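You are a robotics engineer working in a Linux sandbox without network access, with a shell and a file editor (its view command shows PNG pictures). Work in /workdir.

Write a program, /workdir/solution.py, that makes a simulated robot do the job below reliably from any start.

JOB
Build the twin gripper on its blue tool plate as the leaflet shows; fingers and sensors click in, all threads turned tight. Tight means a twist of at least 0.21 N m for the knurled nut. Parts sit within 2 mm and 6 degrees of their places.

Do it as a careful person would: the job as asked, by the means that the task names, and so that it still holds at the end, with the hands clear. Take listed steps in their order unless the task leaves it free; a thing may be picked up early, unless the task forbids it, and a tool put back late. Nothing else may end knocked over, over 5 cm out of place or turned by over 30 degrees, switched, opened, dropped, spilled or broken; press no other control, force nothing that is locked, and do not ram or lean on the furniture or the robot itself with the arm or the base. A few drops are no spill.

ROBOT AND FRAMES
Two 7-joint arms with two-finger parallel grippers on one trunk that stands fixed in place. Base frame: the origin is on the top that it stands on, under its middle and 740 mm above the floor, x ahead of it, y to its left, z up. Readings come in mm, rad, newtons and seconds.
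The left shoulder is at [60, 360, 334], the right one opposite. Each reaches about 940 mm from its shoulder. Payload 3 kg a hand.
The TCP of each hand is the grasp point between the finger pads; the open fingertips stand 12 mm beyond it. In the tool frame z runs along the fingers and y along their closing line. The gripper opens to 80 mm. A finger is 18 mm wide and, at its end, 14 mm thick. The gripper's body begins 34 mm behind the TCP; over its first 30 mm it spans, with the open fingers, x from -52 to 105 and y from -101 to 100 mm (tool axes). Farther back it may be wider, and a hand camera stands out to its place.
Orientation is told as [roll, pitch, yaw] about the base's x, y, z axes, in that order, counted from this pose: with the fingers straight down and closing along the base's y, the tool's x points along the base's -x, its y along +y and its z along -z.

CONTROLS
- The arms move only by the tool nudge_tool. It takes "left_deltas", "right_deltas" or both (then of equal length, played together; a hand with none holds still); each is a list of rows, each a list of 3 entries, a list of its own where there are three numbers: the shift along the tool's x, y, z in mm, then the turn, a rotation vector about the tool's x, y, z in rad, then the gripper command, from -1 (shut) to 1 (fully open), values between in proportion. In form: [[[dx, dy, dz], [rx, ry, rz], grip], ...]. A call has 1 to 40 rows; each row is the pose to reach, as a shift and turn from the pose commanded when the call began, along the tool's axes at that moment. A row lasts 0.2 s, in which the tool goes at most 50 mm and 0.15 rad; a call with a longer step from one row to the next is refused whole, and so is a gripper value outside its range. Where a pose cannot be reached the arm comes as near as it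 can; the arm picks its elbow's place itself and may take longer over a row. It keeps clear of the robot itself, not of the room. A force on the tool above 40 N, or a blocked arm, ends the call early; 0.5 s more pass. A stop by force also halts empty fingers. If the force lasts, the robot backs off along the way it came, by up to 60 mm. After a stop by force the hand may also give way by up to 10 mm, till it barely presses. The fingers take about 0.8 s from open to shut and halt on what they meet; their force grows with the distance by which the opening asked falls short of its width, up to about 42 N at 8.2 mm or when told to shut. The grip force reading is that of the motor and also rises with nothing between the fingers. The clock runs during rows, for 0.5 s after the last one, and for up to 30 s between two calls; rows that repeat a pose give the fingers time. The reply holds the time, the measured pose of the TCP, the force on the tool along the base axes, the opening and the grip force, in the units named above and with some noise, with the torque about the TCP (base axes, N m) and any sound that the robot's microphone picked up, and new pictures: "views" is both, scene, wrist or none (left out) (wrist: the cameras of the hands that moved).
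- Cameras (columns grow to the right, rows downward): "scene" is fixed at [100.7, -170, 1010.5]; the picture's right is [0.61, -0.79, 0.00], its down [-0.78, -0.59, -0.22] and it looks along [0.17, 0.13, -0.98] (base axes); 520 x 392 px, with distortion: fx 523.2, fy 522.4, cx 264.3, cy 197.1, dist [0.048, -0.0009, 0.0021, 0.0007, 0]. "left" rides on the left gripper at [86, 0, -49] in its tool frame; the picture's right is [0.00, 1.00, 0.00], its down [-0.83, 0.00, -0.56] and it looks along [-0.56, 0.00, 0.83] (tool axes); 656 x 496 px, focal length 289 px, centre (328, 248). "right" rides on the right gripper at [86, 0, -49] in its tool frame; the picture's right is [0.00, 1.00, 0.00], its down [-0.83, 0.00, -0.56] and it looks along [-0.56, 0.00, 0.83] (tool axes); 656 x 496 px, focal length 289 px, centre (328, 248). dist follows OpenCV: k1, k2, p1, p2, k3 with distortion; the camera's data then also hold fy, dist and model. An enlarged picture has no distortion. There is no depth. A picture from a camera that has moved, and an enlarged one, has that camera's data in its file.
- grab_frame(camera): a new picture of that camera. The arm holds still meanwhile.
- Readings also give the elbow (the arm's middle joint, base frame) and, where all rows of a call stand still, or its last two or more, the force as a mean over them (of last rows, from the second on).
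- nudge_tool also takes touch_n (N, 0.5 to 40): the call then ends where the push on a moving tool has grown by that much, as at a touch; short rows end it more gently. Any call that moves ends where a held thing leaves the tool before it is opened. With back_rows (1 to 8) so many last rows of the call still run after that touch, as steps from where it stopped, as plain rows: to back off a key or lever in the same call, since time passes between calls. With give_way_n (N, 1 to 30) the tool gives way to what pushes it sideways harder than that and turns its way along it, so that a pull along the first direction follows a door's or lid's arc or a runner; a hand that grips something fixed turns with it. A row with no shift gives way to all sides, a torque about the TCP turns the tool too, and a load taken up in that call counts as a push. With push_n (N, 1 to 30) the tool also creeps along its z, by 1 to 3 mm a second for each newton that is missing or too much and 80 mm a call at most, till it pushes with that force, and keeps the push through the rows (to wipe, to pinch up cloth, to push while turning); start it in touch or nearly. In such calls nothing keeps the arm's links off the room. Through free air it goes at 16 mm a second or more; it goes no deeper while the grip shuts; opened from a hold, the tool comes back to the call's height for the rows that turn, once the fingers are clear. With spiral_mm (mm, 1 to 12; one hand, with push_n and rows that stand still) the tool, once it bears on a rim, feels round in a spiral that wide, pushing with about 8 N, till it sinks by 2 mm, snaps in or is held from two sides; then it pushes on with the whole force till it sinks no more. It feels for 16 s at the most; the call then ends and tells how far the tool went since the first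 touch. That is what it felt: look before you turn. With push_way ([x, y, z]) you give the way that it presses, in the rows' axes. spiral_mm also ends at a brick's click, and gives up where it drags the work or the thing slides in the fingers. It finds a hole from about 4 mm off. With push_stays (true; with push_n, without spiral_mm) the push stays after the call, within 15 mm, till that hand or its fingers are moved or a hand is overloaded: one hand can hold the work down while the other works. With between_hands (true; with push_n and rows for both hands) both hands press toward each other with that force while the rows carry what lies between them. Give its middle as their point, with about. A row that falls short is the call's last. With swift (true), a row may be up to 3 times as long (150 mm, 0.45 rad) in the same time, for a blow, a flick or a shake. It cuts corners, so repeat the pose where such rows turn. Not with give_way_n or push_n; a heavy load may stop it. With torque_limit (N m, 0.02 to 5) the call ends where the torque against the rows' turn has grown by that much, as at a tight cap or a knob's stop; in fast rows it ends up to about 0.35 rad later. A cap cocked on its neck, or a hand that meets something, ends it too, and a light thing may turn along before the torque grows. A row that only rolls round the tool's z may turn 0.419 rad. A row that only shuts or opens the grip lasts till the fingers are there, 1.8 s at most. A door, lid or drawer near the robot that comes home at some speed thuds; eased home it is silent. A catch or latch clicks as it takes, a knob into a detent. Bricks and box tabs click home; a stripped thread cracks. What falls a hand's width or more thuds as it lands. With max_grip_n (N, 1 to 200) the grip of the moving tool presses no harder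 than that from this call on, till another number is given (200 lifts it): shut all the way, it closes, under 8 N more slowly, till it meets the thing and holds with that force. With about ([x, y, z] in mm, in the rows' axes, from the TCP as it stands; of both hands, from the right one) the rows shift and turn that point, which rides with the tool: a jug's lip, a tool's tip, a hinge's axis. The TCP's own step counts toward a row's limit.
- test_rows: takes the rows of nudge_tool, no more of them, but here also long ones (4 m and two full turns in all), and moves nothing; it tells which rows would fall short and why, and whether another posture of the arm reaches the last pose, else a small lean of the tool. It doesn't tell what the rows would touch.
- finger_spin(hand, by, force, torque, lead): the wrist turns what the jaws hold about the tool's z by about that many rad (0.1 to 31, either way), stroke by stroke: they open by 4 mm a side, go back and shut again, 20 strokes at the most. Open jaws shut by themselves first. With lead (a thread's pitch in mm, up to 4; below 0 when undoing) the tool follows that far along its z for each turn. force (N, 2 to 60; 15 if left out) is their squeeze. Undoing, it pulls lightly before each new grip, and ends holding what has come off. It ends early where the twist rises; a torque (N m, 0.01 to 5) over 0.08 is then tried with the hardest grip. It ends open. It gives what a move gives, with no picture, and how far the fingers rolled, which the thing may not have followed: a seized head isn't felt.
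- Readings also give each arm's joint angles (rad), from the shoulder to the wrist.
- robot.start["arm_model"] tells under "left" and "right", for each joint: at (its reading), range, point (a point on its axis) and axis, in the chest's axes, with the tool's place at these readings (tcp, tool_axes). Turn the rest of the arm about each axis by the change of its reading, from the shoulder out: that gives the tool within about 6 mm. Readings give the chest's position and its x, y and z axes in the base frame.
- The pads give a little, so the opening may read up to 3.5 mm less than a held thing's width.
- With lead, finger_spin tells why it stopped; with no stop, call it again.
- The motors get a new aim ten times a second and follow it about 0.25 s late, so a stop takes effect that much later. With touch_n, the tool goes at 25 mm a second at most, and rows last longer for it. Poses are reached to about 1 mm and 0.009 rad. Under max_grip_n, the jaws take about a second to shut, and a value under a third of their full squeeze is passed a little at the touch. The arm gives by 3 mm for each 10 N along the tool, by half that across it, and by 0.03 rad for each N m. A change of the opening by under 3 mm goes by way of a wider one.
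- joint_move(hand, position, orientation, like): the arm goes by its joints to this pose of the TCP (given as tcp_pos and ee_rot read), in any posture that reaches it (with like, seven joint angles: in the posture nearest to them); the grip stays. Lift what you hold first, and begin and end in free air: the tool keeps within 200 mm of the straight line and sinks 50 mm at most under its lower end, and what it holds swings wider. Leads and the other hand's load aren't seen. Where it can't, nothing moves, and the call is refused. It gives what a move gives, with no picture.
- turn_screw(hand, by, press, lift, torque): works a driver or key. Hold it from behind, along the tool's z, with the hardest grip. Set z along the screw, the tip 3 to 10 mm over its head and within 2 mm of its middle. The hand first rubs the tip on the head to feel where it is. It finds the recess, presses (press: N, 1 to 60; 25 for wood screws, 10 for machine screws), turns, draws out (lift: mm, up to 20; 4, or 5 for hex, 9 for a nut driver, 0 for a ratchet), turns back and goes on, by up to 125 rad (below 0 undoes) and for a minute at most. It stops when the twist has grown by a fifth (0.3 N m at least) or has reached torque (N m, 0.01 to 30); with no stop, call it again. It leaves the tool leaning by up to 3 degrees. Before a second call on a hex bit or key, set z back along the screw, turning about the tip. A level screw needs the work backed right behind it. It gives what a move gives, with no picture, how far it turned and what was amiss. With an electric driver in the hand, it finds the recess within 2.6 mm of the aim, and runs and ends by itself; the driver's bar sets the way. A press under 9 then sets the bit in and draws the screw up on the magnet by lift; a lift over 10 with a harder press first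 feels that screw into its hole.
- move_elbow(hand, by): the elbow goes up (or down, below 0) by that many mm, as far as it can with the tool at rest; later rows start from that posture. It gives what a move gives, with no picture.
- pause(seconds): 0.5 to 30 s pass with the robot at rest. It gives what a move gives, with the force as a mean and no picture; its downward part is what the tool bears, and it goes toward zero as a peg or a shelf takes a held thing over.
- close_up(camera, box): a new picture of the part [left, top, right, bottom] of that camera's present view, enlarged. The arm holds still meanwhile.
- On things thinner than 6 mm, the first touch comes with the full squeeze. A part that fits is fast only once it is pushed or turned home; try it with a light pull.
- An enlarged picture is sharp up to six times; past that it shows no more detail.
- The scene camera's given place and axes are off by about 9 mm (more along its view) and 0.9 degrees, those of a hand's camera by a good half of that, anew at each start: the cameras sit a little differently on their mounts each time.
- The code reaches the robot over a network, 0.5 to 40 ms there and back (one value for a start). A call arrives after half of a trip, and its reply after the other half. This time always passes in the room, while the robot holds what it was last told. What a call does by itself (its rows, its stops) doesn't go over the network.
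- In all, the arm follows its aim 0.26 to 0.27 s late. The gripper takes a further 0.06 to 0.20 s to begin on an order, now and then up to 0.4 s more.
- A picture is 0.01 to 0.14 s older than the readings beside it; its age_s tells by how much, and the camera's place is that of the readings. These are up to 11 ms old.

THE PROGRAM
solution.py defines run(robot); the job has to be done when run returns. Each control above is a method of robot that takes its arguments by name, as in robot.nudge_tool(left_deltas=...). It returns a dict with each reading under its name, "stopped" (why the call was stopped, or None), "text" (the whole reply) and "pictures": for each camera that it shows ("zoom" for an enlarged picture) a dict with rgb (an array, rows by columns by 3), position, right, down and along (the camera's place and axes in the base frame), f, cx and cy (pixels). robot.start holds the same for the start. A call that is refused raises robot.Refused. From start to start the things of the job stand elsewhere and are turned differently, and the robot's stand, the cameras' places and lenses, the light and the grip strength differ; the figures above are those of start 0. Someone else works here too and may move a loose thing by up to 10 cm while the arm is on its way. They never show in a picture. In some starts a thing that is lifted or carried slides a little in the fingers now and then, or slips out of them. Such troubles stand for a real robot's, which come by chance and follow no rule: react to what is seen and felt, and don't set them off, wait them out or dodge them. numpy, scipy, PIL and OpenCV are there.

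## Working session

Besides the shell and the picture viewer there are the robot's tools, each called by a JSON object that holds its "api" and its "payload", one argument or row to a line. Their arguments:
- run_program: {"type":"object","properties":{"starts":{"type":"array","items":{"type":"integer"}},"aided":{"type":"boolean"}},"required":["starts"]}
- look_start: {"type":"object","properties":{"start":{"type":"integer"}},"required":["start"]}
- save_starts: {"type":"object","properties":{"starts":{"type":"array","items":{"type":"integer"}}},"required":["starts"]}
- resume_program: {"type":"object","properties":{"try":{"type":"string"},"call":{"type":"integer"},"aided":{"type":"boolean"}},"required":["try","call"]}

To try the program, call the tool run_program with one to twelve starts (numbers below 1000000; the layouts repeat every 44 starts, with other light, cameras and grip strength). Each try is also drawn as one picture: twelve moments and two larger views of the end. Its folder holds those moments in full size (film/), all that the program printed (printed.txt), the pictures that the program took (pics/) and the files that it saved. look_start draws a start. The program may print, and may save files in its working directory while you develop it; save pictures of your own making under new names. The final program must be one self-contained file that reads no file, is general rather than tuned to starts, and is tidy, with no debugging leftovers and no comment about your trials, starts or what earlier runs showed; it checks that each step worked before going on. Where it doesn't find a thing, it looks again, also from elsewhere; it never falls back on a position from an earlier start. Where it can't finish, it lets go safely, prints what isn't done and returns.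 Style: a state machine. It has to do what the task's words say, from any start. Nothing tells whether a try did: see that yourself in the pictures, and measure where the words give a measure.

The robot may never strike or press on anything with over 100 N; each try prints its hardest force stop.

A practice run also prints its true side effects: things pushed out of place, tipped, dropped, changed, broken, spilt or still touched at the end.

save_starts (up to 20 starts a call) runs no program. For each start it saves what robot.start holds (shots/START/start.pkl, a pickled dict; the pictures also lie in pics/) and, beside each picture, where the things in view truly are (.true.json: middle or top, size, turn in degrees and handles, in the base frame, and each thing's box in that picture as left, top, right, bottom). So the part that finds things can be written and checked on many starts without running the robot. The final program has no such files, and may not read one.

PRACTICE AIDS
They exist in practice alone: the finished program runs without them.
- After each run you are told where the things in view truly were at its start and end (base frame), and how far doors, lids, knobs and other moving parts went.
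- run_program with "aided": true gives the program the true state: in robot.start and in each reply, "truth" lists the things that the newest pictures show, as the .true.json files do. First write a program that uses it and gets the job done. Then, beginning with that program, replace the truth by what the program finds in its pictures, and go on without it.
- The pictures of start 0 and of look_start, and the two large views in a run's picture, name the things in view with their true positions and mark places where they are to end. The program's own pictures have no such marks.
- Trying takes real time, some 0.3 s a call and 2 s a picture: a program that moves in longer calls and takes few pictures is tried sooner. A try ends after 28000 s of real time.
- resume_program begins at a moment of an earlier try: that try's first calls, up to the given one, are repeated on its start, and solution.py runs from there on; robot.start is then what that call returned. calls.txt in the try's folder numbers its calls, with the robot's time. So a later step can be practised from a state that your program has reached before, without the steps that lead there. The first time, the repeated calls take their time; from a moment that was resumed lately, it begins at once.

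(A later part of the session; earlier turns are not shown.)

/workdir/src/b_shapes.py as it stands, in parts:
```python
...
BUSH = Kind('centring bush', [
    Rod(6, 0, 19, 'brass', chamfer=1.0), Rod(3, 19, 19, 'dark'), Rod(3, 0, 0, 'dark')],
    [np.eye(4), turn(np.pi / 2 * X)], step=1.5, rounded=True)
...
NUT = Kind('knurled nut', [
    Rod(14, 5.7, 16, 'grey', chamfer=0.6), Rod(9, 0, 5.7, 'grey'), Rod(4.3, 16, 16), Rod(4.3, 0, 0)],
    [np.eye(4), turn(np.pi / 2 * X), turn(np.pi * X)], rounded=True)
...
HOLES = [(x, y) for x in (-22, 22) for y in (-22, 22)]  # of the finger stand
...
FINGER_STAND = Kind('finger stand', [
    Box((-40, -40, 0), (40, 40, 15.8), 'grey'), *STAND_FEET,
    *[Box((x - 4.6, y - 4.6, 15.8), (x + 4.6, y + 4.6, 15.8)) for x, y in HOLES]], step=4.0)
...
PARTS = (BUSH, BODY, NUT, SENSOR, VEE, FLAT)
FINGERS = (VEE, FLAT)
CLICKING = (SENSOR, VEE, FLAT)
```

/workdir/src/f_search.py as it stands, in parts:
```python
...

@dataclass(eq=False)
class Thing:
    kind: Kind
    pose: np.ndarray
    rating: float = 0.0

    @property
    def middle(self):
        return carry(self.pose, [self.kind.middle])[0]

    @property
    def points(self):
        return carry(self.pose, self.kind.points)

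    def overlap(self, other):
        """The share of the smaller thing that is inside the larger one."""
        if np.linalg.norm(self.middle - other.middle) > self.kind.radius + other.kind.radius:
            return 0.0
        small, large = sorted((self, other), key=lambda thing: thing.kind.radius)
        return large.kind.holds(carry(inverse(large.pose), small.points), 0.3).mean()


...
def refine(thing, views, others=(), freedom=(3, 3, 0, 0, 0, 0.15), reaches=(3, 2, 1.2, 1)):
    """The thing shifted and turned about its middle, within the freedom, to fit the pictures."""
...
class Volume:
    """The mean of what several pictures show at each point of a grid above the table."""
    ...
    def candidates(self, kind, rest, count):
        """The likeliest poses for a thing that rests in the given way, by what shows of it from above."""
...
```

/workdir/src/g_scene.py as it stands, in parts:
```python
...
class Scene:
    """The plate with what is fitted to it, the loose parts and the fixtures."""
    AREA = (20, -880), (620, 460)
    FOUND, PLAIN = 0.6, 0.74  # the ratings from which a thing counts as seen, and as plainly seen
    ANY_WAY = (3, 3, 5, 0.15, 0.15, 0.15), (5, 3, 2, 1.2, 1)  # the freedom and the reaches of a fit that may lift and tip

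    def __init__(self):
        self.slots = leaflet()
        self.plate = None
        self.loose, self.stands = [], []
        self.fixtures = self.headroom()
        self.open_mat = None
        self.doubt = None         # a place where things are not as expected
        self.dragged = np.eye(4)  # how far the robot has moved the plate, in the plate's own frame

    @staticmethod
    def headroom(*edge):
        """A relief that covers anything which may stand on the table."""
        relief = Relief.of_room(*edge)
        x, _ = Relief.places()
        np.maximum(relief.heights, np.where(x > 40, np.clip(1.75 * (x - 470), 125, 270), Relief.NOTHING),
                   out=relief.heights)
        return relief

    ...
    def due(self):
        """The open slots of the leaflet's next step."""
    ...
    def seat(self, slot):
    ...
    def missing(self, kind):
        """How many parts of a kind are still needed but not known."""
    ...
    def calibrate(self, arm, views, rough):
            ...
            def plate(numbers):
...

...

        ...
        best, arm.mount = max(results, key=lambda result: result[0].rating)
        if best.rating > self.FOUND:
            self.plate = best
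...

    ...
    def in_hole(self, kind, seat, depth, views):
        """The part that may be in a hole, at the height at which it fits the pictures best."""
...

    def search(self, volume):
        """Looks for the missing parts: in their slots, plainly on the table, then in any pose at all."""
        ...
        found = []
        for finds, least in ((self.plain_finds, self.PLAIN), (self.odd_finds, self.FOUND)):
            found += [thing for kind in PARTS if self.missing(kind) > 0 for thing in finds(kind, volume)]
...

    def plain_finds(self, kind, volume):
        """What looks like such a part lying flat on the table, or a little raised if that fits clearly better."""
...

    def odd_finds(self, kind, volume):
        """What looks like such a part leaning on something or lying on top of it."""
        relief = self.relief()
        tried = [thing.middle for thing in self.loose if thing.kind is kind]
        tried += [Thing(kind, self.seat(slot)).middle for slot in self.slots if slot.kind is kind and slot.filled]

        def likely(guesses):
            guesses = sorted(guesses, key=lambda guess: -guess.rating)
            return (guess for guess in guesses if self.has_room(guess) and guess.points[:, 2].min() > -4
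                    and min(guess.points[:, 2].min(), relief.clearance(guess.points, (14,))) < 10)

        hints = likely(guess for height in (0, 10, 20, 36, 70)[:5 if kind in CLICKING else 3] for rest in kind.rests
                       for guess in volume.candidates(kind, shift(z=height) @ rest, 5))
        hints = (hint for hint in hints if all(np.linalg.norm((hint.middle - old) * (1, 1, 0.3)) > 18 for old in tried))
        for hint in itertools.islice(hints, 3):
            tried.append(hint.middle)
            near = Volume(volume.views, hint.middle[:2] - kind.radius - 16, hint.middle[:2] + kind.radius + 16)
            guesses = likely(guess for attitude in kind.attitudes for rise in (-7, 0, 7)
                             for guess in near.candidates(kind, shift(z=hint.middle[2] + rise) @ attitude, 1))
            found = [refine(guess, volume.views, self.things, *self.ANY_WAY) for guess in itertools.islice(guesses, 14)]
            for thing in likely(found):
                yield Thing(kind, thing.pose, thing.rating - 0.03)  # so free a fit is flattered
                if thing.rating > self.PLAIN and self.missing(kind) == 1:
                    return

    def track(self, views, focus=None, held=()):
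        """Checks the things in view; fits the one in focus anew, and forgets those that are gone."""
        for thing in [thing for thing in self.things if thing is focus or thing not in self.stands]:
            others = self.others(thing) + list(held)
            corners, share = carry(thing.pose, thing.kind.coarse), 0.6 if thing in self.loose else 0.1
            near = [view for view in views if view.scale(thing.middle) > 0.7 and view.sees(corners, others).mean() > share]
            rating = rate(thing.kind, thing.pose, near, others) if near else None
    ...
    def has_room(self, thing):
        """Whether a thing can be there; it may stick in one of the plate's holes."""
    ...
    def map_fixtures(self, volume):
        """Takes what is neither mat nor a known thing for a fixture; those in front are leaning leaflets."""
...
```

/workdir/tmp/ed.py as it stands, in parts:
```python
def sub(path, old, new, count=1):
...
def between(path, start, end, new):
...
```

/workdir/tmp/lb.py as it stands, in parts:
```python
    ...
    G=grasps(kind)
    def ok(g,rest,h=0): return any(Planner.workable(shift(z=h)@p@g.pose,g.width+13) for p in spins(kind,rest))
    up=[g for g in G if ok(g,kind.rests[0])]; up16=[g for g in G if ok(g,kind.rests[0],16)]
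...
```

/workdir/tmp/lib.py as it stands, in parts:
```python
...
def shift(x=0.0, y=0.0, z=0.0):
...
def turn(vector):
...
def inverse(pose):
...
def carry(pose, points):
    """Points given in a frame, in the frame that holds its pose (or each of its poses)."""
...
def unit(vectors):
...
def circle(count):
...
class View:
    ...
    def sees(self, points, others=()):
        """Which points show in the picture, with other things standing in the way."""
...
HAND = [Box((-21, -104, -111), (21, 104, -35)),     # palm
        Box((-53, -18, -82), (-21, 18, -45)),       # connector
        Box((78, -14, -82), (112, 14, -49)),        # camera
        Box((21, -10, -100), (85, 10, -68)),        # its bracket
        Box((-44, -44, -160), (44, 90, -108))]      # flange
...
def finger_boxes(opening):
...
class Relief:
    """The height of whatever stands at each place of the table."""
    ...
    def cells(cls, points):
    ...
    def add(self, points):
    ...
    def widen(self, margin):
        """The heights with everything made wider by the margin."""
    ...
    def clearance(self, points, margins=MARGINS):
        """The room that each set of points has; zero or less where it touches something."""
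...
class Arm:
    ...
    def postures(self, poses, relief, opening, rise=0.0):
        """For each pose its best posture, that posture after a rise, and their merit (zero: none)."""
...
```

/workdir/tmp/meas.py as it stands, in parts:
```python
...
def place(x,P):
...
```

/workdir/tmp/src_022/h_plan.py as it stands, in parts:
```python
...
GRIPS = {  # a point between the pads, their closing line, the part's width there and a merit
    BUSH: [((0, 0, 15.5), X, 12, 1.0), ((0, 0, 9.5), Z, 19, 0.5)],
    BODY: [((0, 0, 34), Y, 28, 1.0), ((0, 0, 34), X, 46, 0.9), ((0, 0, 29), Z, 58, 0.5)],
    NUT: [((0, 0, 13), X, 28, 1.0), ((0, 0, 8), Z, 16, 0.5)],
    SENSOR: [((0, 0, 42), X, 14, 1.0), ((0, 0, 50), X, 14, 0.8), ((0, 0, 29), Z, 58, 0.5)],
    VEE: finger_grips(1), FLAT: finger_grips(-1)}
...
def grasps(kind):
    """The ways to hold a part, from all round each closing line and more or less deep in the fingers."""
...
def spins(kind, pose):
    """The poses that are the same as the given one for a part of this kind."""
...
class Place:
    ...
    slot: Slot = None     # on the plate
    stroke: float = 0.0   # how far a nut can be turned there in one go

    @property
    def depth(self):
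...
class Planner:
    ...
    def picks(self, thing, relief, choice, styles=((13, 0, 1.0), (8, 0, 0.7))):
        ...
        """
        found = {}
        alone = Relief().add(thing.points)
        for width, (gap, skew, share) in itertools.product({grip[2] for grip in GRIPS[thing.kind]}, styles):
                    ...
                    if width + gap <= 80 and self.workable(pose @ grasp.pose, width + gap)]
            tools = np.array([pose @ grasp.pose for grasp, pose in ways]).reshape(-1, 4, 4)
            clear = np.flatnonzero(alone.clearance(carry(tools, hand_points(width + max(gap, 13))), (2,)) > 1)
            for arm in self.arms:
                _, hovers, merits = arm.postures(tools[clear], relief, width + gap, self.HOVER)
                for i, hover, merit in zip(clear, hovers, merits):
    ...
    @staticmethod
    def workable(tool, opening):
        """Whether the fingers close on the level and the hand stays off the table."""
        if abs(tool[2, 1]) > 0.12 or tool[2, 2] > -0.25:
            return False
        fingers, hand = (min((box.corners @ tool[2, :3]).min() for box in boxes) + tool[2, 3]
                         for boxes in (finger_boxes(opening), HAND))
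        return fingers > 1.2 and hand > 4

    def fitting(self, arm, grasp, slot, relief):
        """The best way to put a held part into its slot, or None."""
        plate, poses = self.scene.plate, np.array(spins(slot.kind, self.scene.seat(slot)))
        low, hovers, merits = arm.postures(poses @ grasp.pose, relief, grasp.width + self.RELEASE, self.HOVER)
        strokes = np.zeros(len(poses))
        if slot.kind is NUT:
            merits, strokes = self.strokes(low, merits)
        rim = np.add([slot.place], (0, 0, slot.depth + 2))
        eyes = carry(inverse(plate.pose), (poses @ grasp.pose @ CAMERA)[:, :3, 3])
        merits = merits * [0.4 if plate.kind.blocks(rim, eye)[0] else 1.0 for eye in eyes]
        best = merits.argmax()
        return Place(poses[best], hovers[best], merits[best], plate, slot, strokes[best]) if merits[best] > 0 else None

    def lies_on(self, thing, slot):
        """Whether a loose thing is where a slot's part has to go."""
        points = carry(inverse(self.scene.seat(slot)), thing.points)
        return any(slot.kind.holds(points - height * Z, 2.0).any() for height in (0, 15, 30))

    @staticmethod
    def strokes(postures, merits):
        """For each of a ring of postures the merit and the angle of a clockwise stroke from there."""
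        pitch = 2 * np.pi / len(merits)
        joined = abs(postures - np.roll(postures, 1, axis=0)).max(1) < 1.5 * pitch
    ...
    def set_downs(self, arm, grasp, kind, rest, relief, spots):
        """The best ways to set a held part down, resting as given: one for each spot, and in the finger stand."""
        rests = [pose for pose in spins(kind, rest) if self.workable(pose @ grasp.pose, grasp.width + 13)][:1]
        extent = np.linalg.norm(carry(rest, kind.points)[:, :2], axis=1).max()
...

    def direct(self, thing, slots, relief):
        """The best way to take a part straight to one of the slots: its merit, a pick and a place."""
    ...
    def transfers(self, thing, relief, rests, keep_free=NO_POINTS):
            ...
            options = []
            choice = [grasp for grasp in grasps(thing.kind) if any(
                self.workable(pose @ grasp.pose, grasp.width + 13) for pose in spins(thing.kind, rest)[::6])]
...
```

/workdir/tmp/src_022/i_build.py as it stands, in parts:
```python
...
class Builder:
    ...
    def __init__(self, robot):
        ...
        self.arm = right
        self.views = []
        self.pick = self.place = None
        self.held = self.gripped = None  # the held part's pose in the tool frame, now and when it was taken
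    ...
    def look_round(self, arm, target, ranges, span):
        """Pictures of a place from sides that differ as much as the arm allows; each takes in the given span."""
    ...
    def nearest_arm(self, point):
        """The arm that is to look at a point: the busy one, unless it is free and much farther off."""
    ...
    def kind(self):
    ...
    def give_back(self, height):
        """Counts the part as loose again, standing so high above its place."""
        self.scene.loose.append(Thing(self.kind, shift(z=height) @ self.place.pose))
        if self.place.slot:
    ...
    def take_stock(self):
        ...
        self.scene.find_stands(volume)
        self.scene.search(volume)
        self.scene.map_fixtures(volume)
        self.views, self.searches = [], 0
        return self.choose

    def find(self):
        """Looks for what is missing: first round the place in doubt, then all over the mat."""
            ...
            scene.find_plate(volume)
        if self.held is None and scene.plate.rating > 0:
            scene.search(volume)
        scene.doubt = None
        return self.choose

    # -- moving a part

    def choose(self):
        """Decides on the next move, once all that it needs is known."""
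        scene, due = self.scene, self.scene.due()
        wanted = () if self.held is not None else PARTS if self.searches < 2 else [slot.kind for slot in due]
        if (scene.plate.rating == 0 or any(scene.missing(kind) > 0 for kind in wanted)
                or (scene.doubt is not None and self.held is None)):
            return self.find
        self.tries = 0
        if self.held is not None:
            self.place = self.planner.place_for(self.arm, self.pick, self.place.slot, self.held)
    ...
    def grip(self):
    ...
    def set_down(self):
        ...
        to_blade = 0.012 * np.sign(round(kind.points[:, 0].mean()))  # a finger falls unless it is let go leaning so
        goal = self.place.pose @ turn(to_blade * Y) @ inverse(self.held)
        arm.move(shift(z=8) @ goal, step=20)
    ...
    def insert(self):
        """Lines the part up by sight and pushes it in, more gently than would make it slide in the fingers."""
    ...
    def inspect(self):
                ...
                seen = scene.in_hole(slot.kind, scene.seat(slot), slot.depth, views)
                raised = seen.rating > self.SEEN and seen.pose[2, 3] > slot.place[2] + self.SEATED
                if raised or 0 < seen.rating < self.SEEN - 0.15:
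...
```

View /workdir/tmp/a.png

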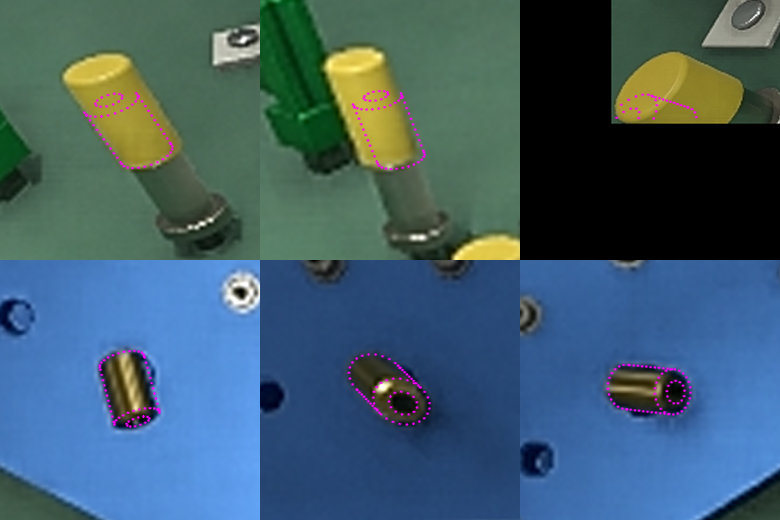

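```bash
cd /workdir; python - <<'E'
import sys; sys.path.insert(0,'tmp')
from ed import *
between('g_scene.py',"    def odd_finds(self","    def track(self",'''    def odd_finds(self, kind, volume):
        """What looks like such a part leaning on something or lying on top of it."""
        relief, tried = self.relief(), []
        parts = self.loose + [Thing(slot.kind, self.seat(slot)) for slot in self.slots if slot.filled or slot.started]
        alike = [part for part in parts if part.kind is kind or (kind is BUSH and part.kind in CLICKING)]

        def possible(thing):
            """Whether it rests on something, and is more than the image of a known part behind it."""
            lowest, middle = thing.points[:, 2].min(), thing.middle
            return (self.has_room(thing) and lowest > -4 and min(lowest, relief.clearance(thing.points, (14,))) < 10
                    and sum(view.sees([middle])[0] * (1 if view.sees(2 * middle[None] - view.eye, alike)[0] else -1)
                            for view in volume.views) > 0)

        def likeliest(things):
            return filter(possible, sorted(things, key=lambda thing: -thing.rating))

        hints = likeliest(guess for height in (0, 10, 20, 36, 70)[:5 if kind in CLICKING else 3] for rest in kind.rests
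                          for guess in volume.candidates(kind, shift(z=height) @ rest, 6))
        hints = (hint for hint in hints if all(np.linalg.norm((hint.middle - old) * (1, 1, 0.3)) > 15 for old in tried))
        for hint in itertools.islice(hints, 3):
            tried.append(hint.middle)
            near = Volume(volume.views, hint.middle[:2] - kind.radius - 16, hint.middle[:2] + kind.radius + 16)
            guesses = likeliest(guess for attitude in kind.attitudes for rise in (-7, 0, 7)
                                for guess in near.candidates(kind, shift(z=hint.middle[2] + rise) @ attitude, 1))
            for thing in likeliest(refine(guess, volume.views, self.things, *self.ANY_WAY)
                                   for guess in itertools.islice(guesses, 14)):
                yield Thing(kind, thing.pose, thing.rating - 0.02)  # so free a fit is flattered
                if thing.rating > self.PLAIN and self.missing(kind) == 1:
                    return

''')
# ---- planner
sub('h_plan.py',"    NUT: [((0, 0, 13), X, 28, 1.0), ((0, 0, 8), Z, 16, 0.5)],","    NUT: [((0, 0, 13), X, 28, 1.0), ((0, 0, 9), X, 28, 0.3), ((0, 0, 8), Z, 16, 0.5)],")
sub('h_plan.py','''    stroke: float = 0.0   # how far a nut can be turned there in one go
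''','''    stroke: float = 0.0   # how far a nut can be turned there in one go
    askew: np.ndarray = None  # on the mat: how the part is held, in that pose's frame, when it is let go
''')
sub('h_plan.py','''@dataclass(eq=False)
class Pick:''','''def workable(tool, opening):
    """Whether the fingers close on the level and the hand stays off the table."""
    if abs(tool[2, 1]) > 0.12 or tool[2, 2] > -0.25:
        return False
    fingers, hand = (min((box.corners @ tool[2, :3]).min() for box in boxes) + tool[2, 3]
                     for boxes in (finger_boxes(opening), HAND))
    return fingers > 1.2 and hand > 4


def squared(pose, grasp, skew):
    """The pose into which a part turns as fingers shut on it that are level and skew by an angle."""
    tool = pose @ grasp.pose
    middle = carry(tool, [7 * Z])[0]
    to_level = np.arcsin(np.clip(tool[2, 1], -0.45, 0.45)) * unit(np.cross(Z, tool[:3, 1]))
    return shift(*middle) @ turn(skew * Z) @ turn(to_level) @ shift(*-middle) @ pose


def letting_go(kind, rest, grasp, leeways=(0.0, 0.14, 0.27)):
    """How to leave a part resting as given: a pose of that rest and the tilt from which it settles into it, or None."""
    for leeway in (0.0,) if kind in CLICKING and rest is kind.rests[0] else leeways:
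        for pose in spins(kind, rest)[::6]:
            tilted = turn(leeway * unit(np.cross(Z, (pose @ grasp.pose)[:3, 2]))) @ pose
            tilted[2, 3] -= carry(tilted, kind.coarse)[:, 2].min() * (leeway > 0)
            if workable(tilted @ grasp.pose, grasp.width + 13):
                return pose, inverse(pose) @ tilted
    return None


@dataclass(eq=False)
class Pick:''')
between('h_plan.py',"    @staticmethod\n    def workable","    def fitting(","")
between('h_plan.py',"        found = {}\n        alone","            tools = np.array([pose @ grasp.pose for grasp, pose in ways])",'''        found, poses = {}, spins(thing.kind, thing.pose)
        alone = Relief().add(thing.points)
        choice = [(grasp, pose) for grasp in choice for pose in poses[::1 if grasp.lean < 0.01 else 2]
                  if (pose @ grasp.pose)[2, 2] < -0.25 and abs((pose @ grasp.pose)[2, 1]) < (0.2 if thing.kind.rounded else 0.5)]
        for width, (gap, skew, share) in itertools.product({grip[2] for grip in GRIPS[thing.kind]}, styles):
            ways = [(grasp, squared(pose, grasp, skew)) for grasp, pose in choice if grasp.width == width]
            ways = [(grasp, pose) for grasp, pose in ways if width + gap <= 80 and workable(pose @ grasp.pose, width + gap)]
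''')
between('h_plan.py',"        rests = [pose for pose in spins(kind, rest) if self.workable","    def direct(",'''        way = letting_go(kind, rest, grasp)
        if not way:
            return []
        pose, askew = way
        extent = np.linalg.norm(carry(rest, kind.points)[:, :2], axis=1).max()
        wobbly = kind in FINGERS and rest is kind.rests[0]
        choices = [([shift(x, y) @ turn(yaw * Z) @ pose for yaw in circle(12)], None,
                    min(1.0, 0.6 + room / 150) * (0.1 if wobbly else 1.0))
                   for x, y, room in spots if room > extent + 12]
        for stand in self.scene.stands:
            if wobbly and stand.kind is FINGER_STAND:
                holes = [stand.pose @ shift(x, y, 7) for x, y in HOLES]
                holes = [hole for hole in holes if relief.widen(14)[Relief.cells(hole[:3, 3])] < 18]
                choices += [([hole @ turn(yaw * Z) for hole in holes], stand, 1.0) for yaw in circle(4) if holes]
        places = []
        for poses, holder, share in choices:
            _, hovers, merits = arm.postures(np.array(poses) @ askew @ grasp.pose, relief, grasp.width + 13, self.HOVER)
            best = merits.argmax()
            places.append(Place(poses[best], hovers[best], share * merits[best], holder, askew=askew))
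        return [place for place in places if place.merit > 0]

''')
between('h_plan.py',"            choice = [grasp for grasp in grasps(thing.kind) if any(","            for arm in self.arms:\n                useful",'''            exact, askew = ([grasp for grasp in grasps(thing.kind) if letting_go(thing.kind, rest, grasp, (leeway,))]
                            for leeway in (0.0, 0.27))
            skewed = [(24, skew, 0.3) for skew in (-0.45, -0.25, 0.25, 0.45) if abs(thing.pose[2, 2]) < 0.7]
            picks = (self.picks(thing, relief, exact) or self.picks(thing, relief, set(askew) - set(exact))
                     or self.picks(thing, relief, askew, skewed))
''')
# ---- builder
sub('i_build.py',"        goal = self.place.pose @ turn(to_blade * Y) @ inverse(self.held)","        goal = self.place.pose @ self.place.askew @ turn(to_blade * Y) @ inverse(self.held)")
sub('i_build.py',"raised = seen.rating > self.SEEN and seen.pose[2, 3] > slot.place[2] + self.SEATED","raised = seen.rating > Scene.PLAIN and seen.pose[2, 3] > slot.place[2] + self.SEATED")
sub('i_build.py','''        self.views, self.searches = [], 0
        return self.choose
''','''        self.views, self.searches = [], 0
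        self.unsure = [thing for thing in self.scene.loose if thing.rating < Scene.PLAIN]
        return self.confirm
''')
sub('i_build.py','''        if self.held is None and scene.plate.rating > 0:
            scene.search(volume)
        scene.doubt = None
        return self.choose
''','''        if self.held is None and scene.plate.rating > 0:
            self.unsure = [thing for thing in scene.search(volume) if thing.rating < Scene.PLAIN or thing.points[:, 2].min() > 2]
        scene.doubt = None
        return self.confirm

    def confirm(self):
        """Takes a close look at each part that was not plainly seen lying on the mat."""
        if not self.unsure:
            return self.choose
        thing = self.unsure.pop()
        views = self.look_round(self.nearest_arm(thing.middle), thing.middle, (260, 340, 430), 170)
        if len(views) > 1 and thing in self.scene.loose:
            self.scene.loose.remove(thing)
            self.scene.search(Volume(views, thing.middle[:2] - 90, thing.middle[:2] + 90), [thing.kind])
        return self.confirm
''')
sub('i_build.py',"        self.views = []\n        self.pick","        self.views, self.unsure = [], []\n        self.pick")
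between('g_scene.py',"    def search(self, volume):","    def plain_finds(",'''    def search(self, volume, kinds=PARTS):
        """Looks for the missing parts in their slots, plainly on the table, then in any pose; returns the loose ones."""
        for slot in self.due():
            if self.missing(slot.kind) > 0 and not slot.started:
                slot.started = self.in_hole(slot.kind, self.seat(slot), slot.depth, volume.views).rating > 0.65
        found, known = [], len(self.loose)
        for finds, least in ((self.plain_finds, self.PLAIN), (self.odd_finds, self.FOUND - 0.05)):
            found += [thing for kind in kinds if self.missing(kind) > 0 for thing in finds(kind, volume)]
            for thing in sorted(found, key=lambda thing: -thing.rating):
                if thing.rating > least and self.missing(thing.kind) > 0 and self.has_room(thing):
                    self.loose.append(thing)
        return self.loose[known:]

''')
sub('i_build.py','''        self.scene.search(volume)
        self.scene.map_fixtures(volume)
        self.views, self.searches = [], 0
        self.unsure = [thing for thing in self.scene.loose if thing.rating < Scene.PLAIN]
''','''        self.unsure = [thing for thing in self.scene.search(volume) if not thing.plain]
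        self.scene.map_fixtures(volume)
        self.views, self.searches = [], 0
''')
sub('i_build.py',"if thing.rating < Scene.PLAIN or thing.points[:, 2].min() > 2]","if not thing.plain]")
sub('f_search.py','''    def overlap(self, other):''','''    @property
    def plain(self):
        """Whether it was clearly seen, and stands or lies squarely on the table."""
        return self.rating > PLAIN and any(abs(self.pose[2] - rest[2]).max() < 0.01 for rest in self.kind.rests)

    def overlap(self, other):''')
sub('f_search.py','''@dataclass(eq=False)
class Thing:''','''FOUND, PLAIN = 0.6, 0.74  # the ratings from which a thing counts as seen, and as plainly seen


@dataclass(eq=False)
class Thing:''')
sub('g_scene.py',"    FOUND, PLAIN = 0.6, 0.74  # the ratings from which a thing counts as seen, and as plainly seen\n","")
E
sed -i 's/self\.FOUND/FOUND/g; s/self\.PLAIN/PLAIN/g; s/Scene\.PLAIN/PLAIN/g' src/g_scene.py src/i_build.py; sed -i 's/Planner.workable/workable/' tmp/lb.py; cd tmp; python t41.py; python sim.py /workdir/runs/022_start43/last.pkl | head -4
```

```text
[(147, 'right'), (149, 'right'), (151, 'right'), (153, 'right'), (155, 'right'), (157, 'right'), (159, 'right'), (163, 'left'), (165, 'left'), (167, 'left'), (169, 'left'), (171, 'left'), (176, 'right'), (178, 'right'), (180, 'right'), (182, 'right'), (186, 'left'), (188, 'left'), (190, 'left'), (192, 'left'), (194, 'left'), (199, 'right'), (201, 'right'), (203, 'right'), (205, 'right'), (209, 'left'), (211, 'left'), (213, 'left'), (215, 'left'), (217, 'left'), (222, 'right'), (224, 'right'), (226, 'right'), (228, 'right'), (232, 'left'), (234, 'left'), (236, 'left'), (238, 'left'), (240, 'left'), (245, 'right'), (247, 'right'), (249, 'right'), (251, 'right'), (255, 'left'), (257, 'left'), (259, 'left'),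 (261, 'left'), (263, 'left')]
1.984666109085083
centring bush [ 192.77 -212.05   14.84] 0.5898483941411822 115.65425139501652 [([191.0, -211.0, 17.0], 69), ([285.0, -32.0, 10.0], 0)]
6.147491455078125
centring bush [ 192.35 -211.66   16.29] 0.6262874587486466 113.17151561232397 [([191.0, -211.0, 17.0], 69), ([285.0, -32.0, 10.0], 0)]
rbus>setL68:21/62 11.2
lbus:70/42 3.0
lbod:80/96 2.9
lbodL30:72/45 2.7Traceback (most recent call last):
  File "/workdir/tmp/sim.py", line 25, in <module>
    if len(sys.argv)<3: print(out[-1],round(time.time()-t1,1),flush=True)
                        ~~~~~^^^^^^^^^^^^^^^^^^^^^^^^^^^^^^^^^^^^^^^^^^^^
BrokenPipeError: [Errno 32] Broken pipe
Exception ignored on flushing sys.stdout:
BrokenPipeError: [Errno 32] Broken pipe
```

```bash
cd /workdir; python - <<'E'
import sys; sys.path.insert(0,'tmp')
from ed import *
sub('g_scene.py','''            if rating is None or (thing is not focus and rating > FOUND):
                continue
''','''            enough = np.clip(thing.rating - 0.12, FOUND - 0.12, FOUND) if thing in self.loose else FOUND
            if rating is None or (thing is not focus and rating > enough):
                continue
''')
sub('g_scene.py','''            if seen.rating > FOUND:
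                thing.pose, thing.rating = seen.pose, seen.rating
            elif thing not in self.stands and (thing is focus or seen.rating < FOUND - 0.15):''','''            if seen.rating > enough:
                thing.pose, thing.rating = seen.pose, seen.rating
            elif thing not in self.stands and (thing is focus or seen.rating < enough - 0.15):''')
sub('i_build.py',"Thing(self.kind, shift(z=height) @ self.place.pose))","Thing(self.kind, shift(z=height) @ self.place.pose, PLAIN))")
E
cd tmp; for s in 1 2 5 6 7 14 24 26 41 42 43; do cp ../runs/022_start$s/scene.pkl scenes/$s.pkl; done; (timeout 560 python sim.py 1 5 7 24 26 42 3 16 > s1.txt 2>&1 &) ; timeout 560 python sim.py 14 2 6 41 43 21 30 38 13 19 > s2.txt 2>&1; sleep 5; cat s1.txt s2.txt
```

```text
1 128s/60s lbus:69/42 lbusL15:23/43 lbod:97/84 DRAG[39.  9.] lbodL30:67/83 lnut:99/36s60 lnut:63/29s60 lsen:100/63 lsen:28/63 rfla:79/91 lvee:71/75 lflaL30:50/32 rvee>standL68:0/100 lvee:91/32
5 124s/52s rbus:69/42 rbus:68/42 rbod:89/96 rbodL30:65/84 lnut:99/36s60 lnut:75/29s45 lsen:100/63 lsen:100/63 lfla:98/91 rfla:37/100 lvee>standL15:93/85 lvee:89/28 lvee>setL83:8/100 rvee>standL75:37/32 lvee:91/21
7 235s/84s rbus:70/42 rbus:19/38 rbod:87/96 rbod:30/75 rnut:84/36s60 DRAG[21. -7.] rnut:46/33s60 rsen:99/63 rsen:92/63 rfla:66/100 rvee:37/75 rflaL30:53/32 lvee>setL90:33/100 rvee>standL75:14/81 lveeL15:79/25
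24 56s/29s rbus:70/42 lbus:58/42 rbod:87/96 rbodL15:52/84 lnut:98/36s60 lnut:82/36s60 lsen:100/63 lsen:90/63 lvee:95/91 lfla:91/91 lvee:95/8 lfla>setL98:32/100 rfla>standL75:37/45 lfla:91/18
14 50s/21s rbus:70/42 lbus:31/42 rbod:51/96 lbodL30:43/84 rnut:99/36s60 lnut:97/36s60 lsen:99/63 lsen:42/63 rfla:99/91 lvee:71/100 lfla>standL8:53/100 lfla:88/36 rvee>standL68:2/67 lvee:89/45
2 36s/9s lbus:70/42 rbus:61/42 rbod:87/96 rbod:56/32 rnut:100/34s60 DRAG[-12.  19.] lnut>setL23:26/100 rnut:100/28s60 lsen:83/63 lsen:51/63 lfla:79/100 lvee:81/91 lvee:70/32 rfla>standL45:36/100 lfla:89/45
6 31s/5s lbus:58/42 lbus:40/42 rbod:96/84 lbod:45/84 lnut:100/36s60 lnut:97/36s60 lsen:86/63 lsenL30:65/63 lvee:77/100 lvee:89/91 rfla:76/32 lfla>standL38:37/91 lfla:89/34
41 69s/15s lbus:69/42 lbus:59/42 lbod:90/96 lbod:66/85 lnut:100/36s60 lnut:55/36s60 lsen:100/63 lsen:99/28 lfla:66/100 lveeL30:58/71 lfla>standL23:59/100 lfla:81/32 rvee>standL23:54/63 lvee:89/28
43 122s/53s lbus:70/42 rbus:69/11 lbod:80/96 lbodL30:72/45 lnut:100/36s60 DRAG[18. 13.] lnut:29/44s60 lsen:99/63 rsenL30:75/59 lfla:97/91 rflaL30:36/64 rveeL45:42/32 lveeL45:12/32
21 50s/12s lbus:57/42 lbus:44/42 rbod:88/96 lbodL15:28/84 lnut:81/36s60 lvee>setL90:7/100 lnut:44/36s60 rsen:99/63 lsen>setL75:32/74 lsen:92/63 rvee:63/91 lflaL30:58/100 rfla:24/44 rvee>standL68:10/67 lvee:74/45
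30 94s/33s lbus:58/42 rbus:56/42 lbod:97/84 rbod:96/84 rnut:84/36s60 lnut:33/44s60 rsen:99/50 lsen>setL68:7/80 lsen:100/49 lvee:98/91 lfla:38/75 lvee>standL60:12/87 lvee:88/45 lfla>setL112:2/78 rfla>standL68:10/67 lfla:62/32
38 66s/31s rbus:70/42 lbus:43/42 lbod:86/96 lbod:97/75 lnut:58/36s60 rnut:35/36s60 lsen:100/63 lsenL30:46/32 lfla:100/91 lfla:51/84 lvee>standL45:17/100 lvee:71/45 rvee>setL82:8/100 rvee>standL75:37/32 lvee:90/32
```

```bash
cd /workdir/tmp; pkill -f sim.py; cat s1.txt | tail -n +5; (timeout 500 python -m cProfile -o p1.prof sim.py 43 43 > /dev/null &); timeout 500 python -m cProfile -o p2.prof sim.py 14 30 >/dev/null; sleep 100; for p in p1 p2; do python -c "
import pstats; s=pstats.Stats('$p.prof'); s.sort_stats('cumtime').print_stats(26)" | grep "lib.py\|cv2\|dilate\|linalg" | awk '{print $1,$2,$4,$6}' | sed 's#/workdir/tmp/##' | tr '\n' ';'; echo; done
```

```text
  File "<string>", line 2, in <module>
    import pstats; s=pstats.Stats('p1.prof'); s.sort_stats('cumtime').print_stats(26)
                     ~~~~~~~~~~~~^^^^^^^^^^^
    self.init(arg)
    ~~~~~~~~~^^^^^
    self.load_stats(arg)
    ~~~~~~~~~~~~~~~^^^^^
    with open(arg, 'rb') as f:
         ~~~~^^^^^^^^^^^
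FileNotFoundError: [Errno 2] No such file or directory: 'p1.prof'
```

```bash
cd /workdir; ls; wc -l src/*.py; cat build.py
```

```text
build.py
dev_log.py
dev_record.py
exp24.py
exp25.py
exp_nut.py
exp_run.py
exp_set.py
mkexp.py
pics
runs
shots
solution.py
src
start0
tmp
    83 src/a_head.py
   228 src/b_shapes.py
   180 src/c_vision.py
   183 src/d_space.py
   235 src/e_arm.py
   123 src/f_search.py
   251 src/g_scene.py
   401 src/h_plan.py
   523 src/i_build.py
  2207 total
import sys,glob
# usage: build.py [extra files...]  -> solution.py
s=''.join(open(f).read() for f in sorted(glob.glob('/workdir/src/*.py'))+sys.argv[1:])
open('/workdir/solution.py','w').write(s); compile(s,'solution.py','exec'); print(len(s.split('\n')),'lines')
```

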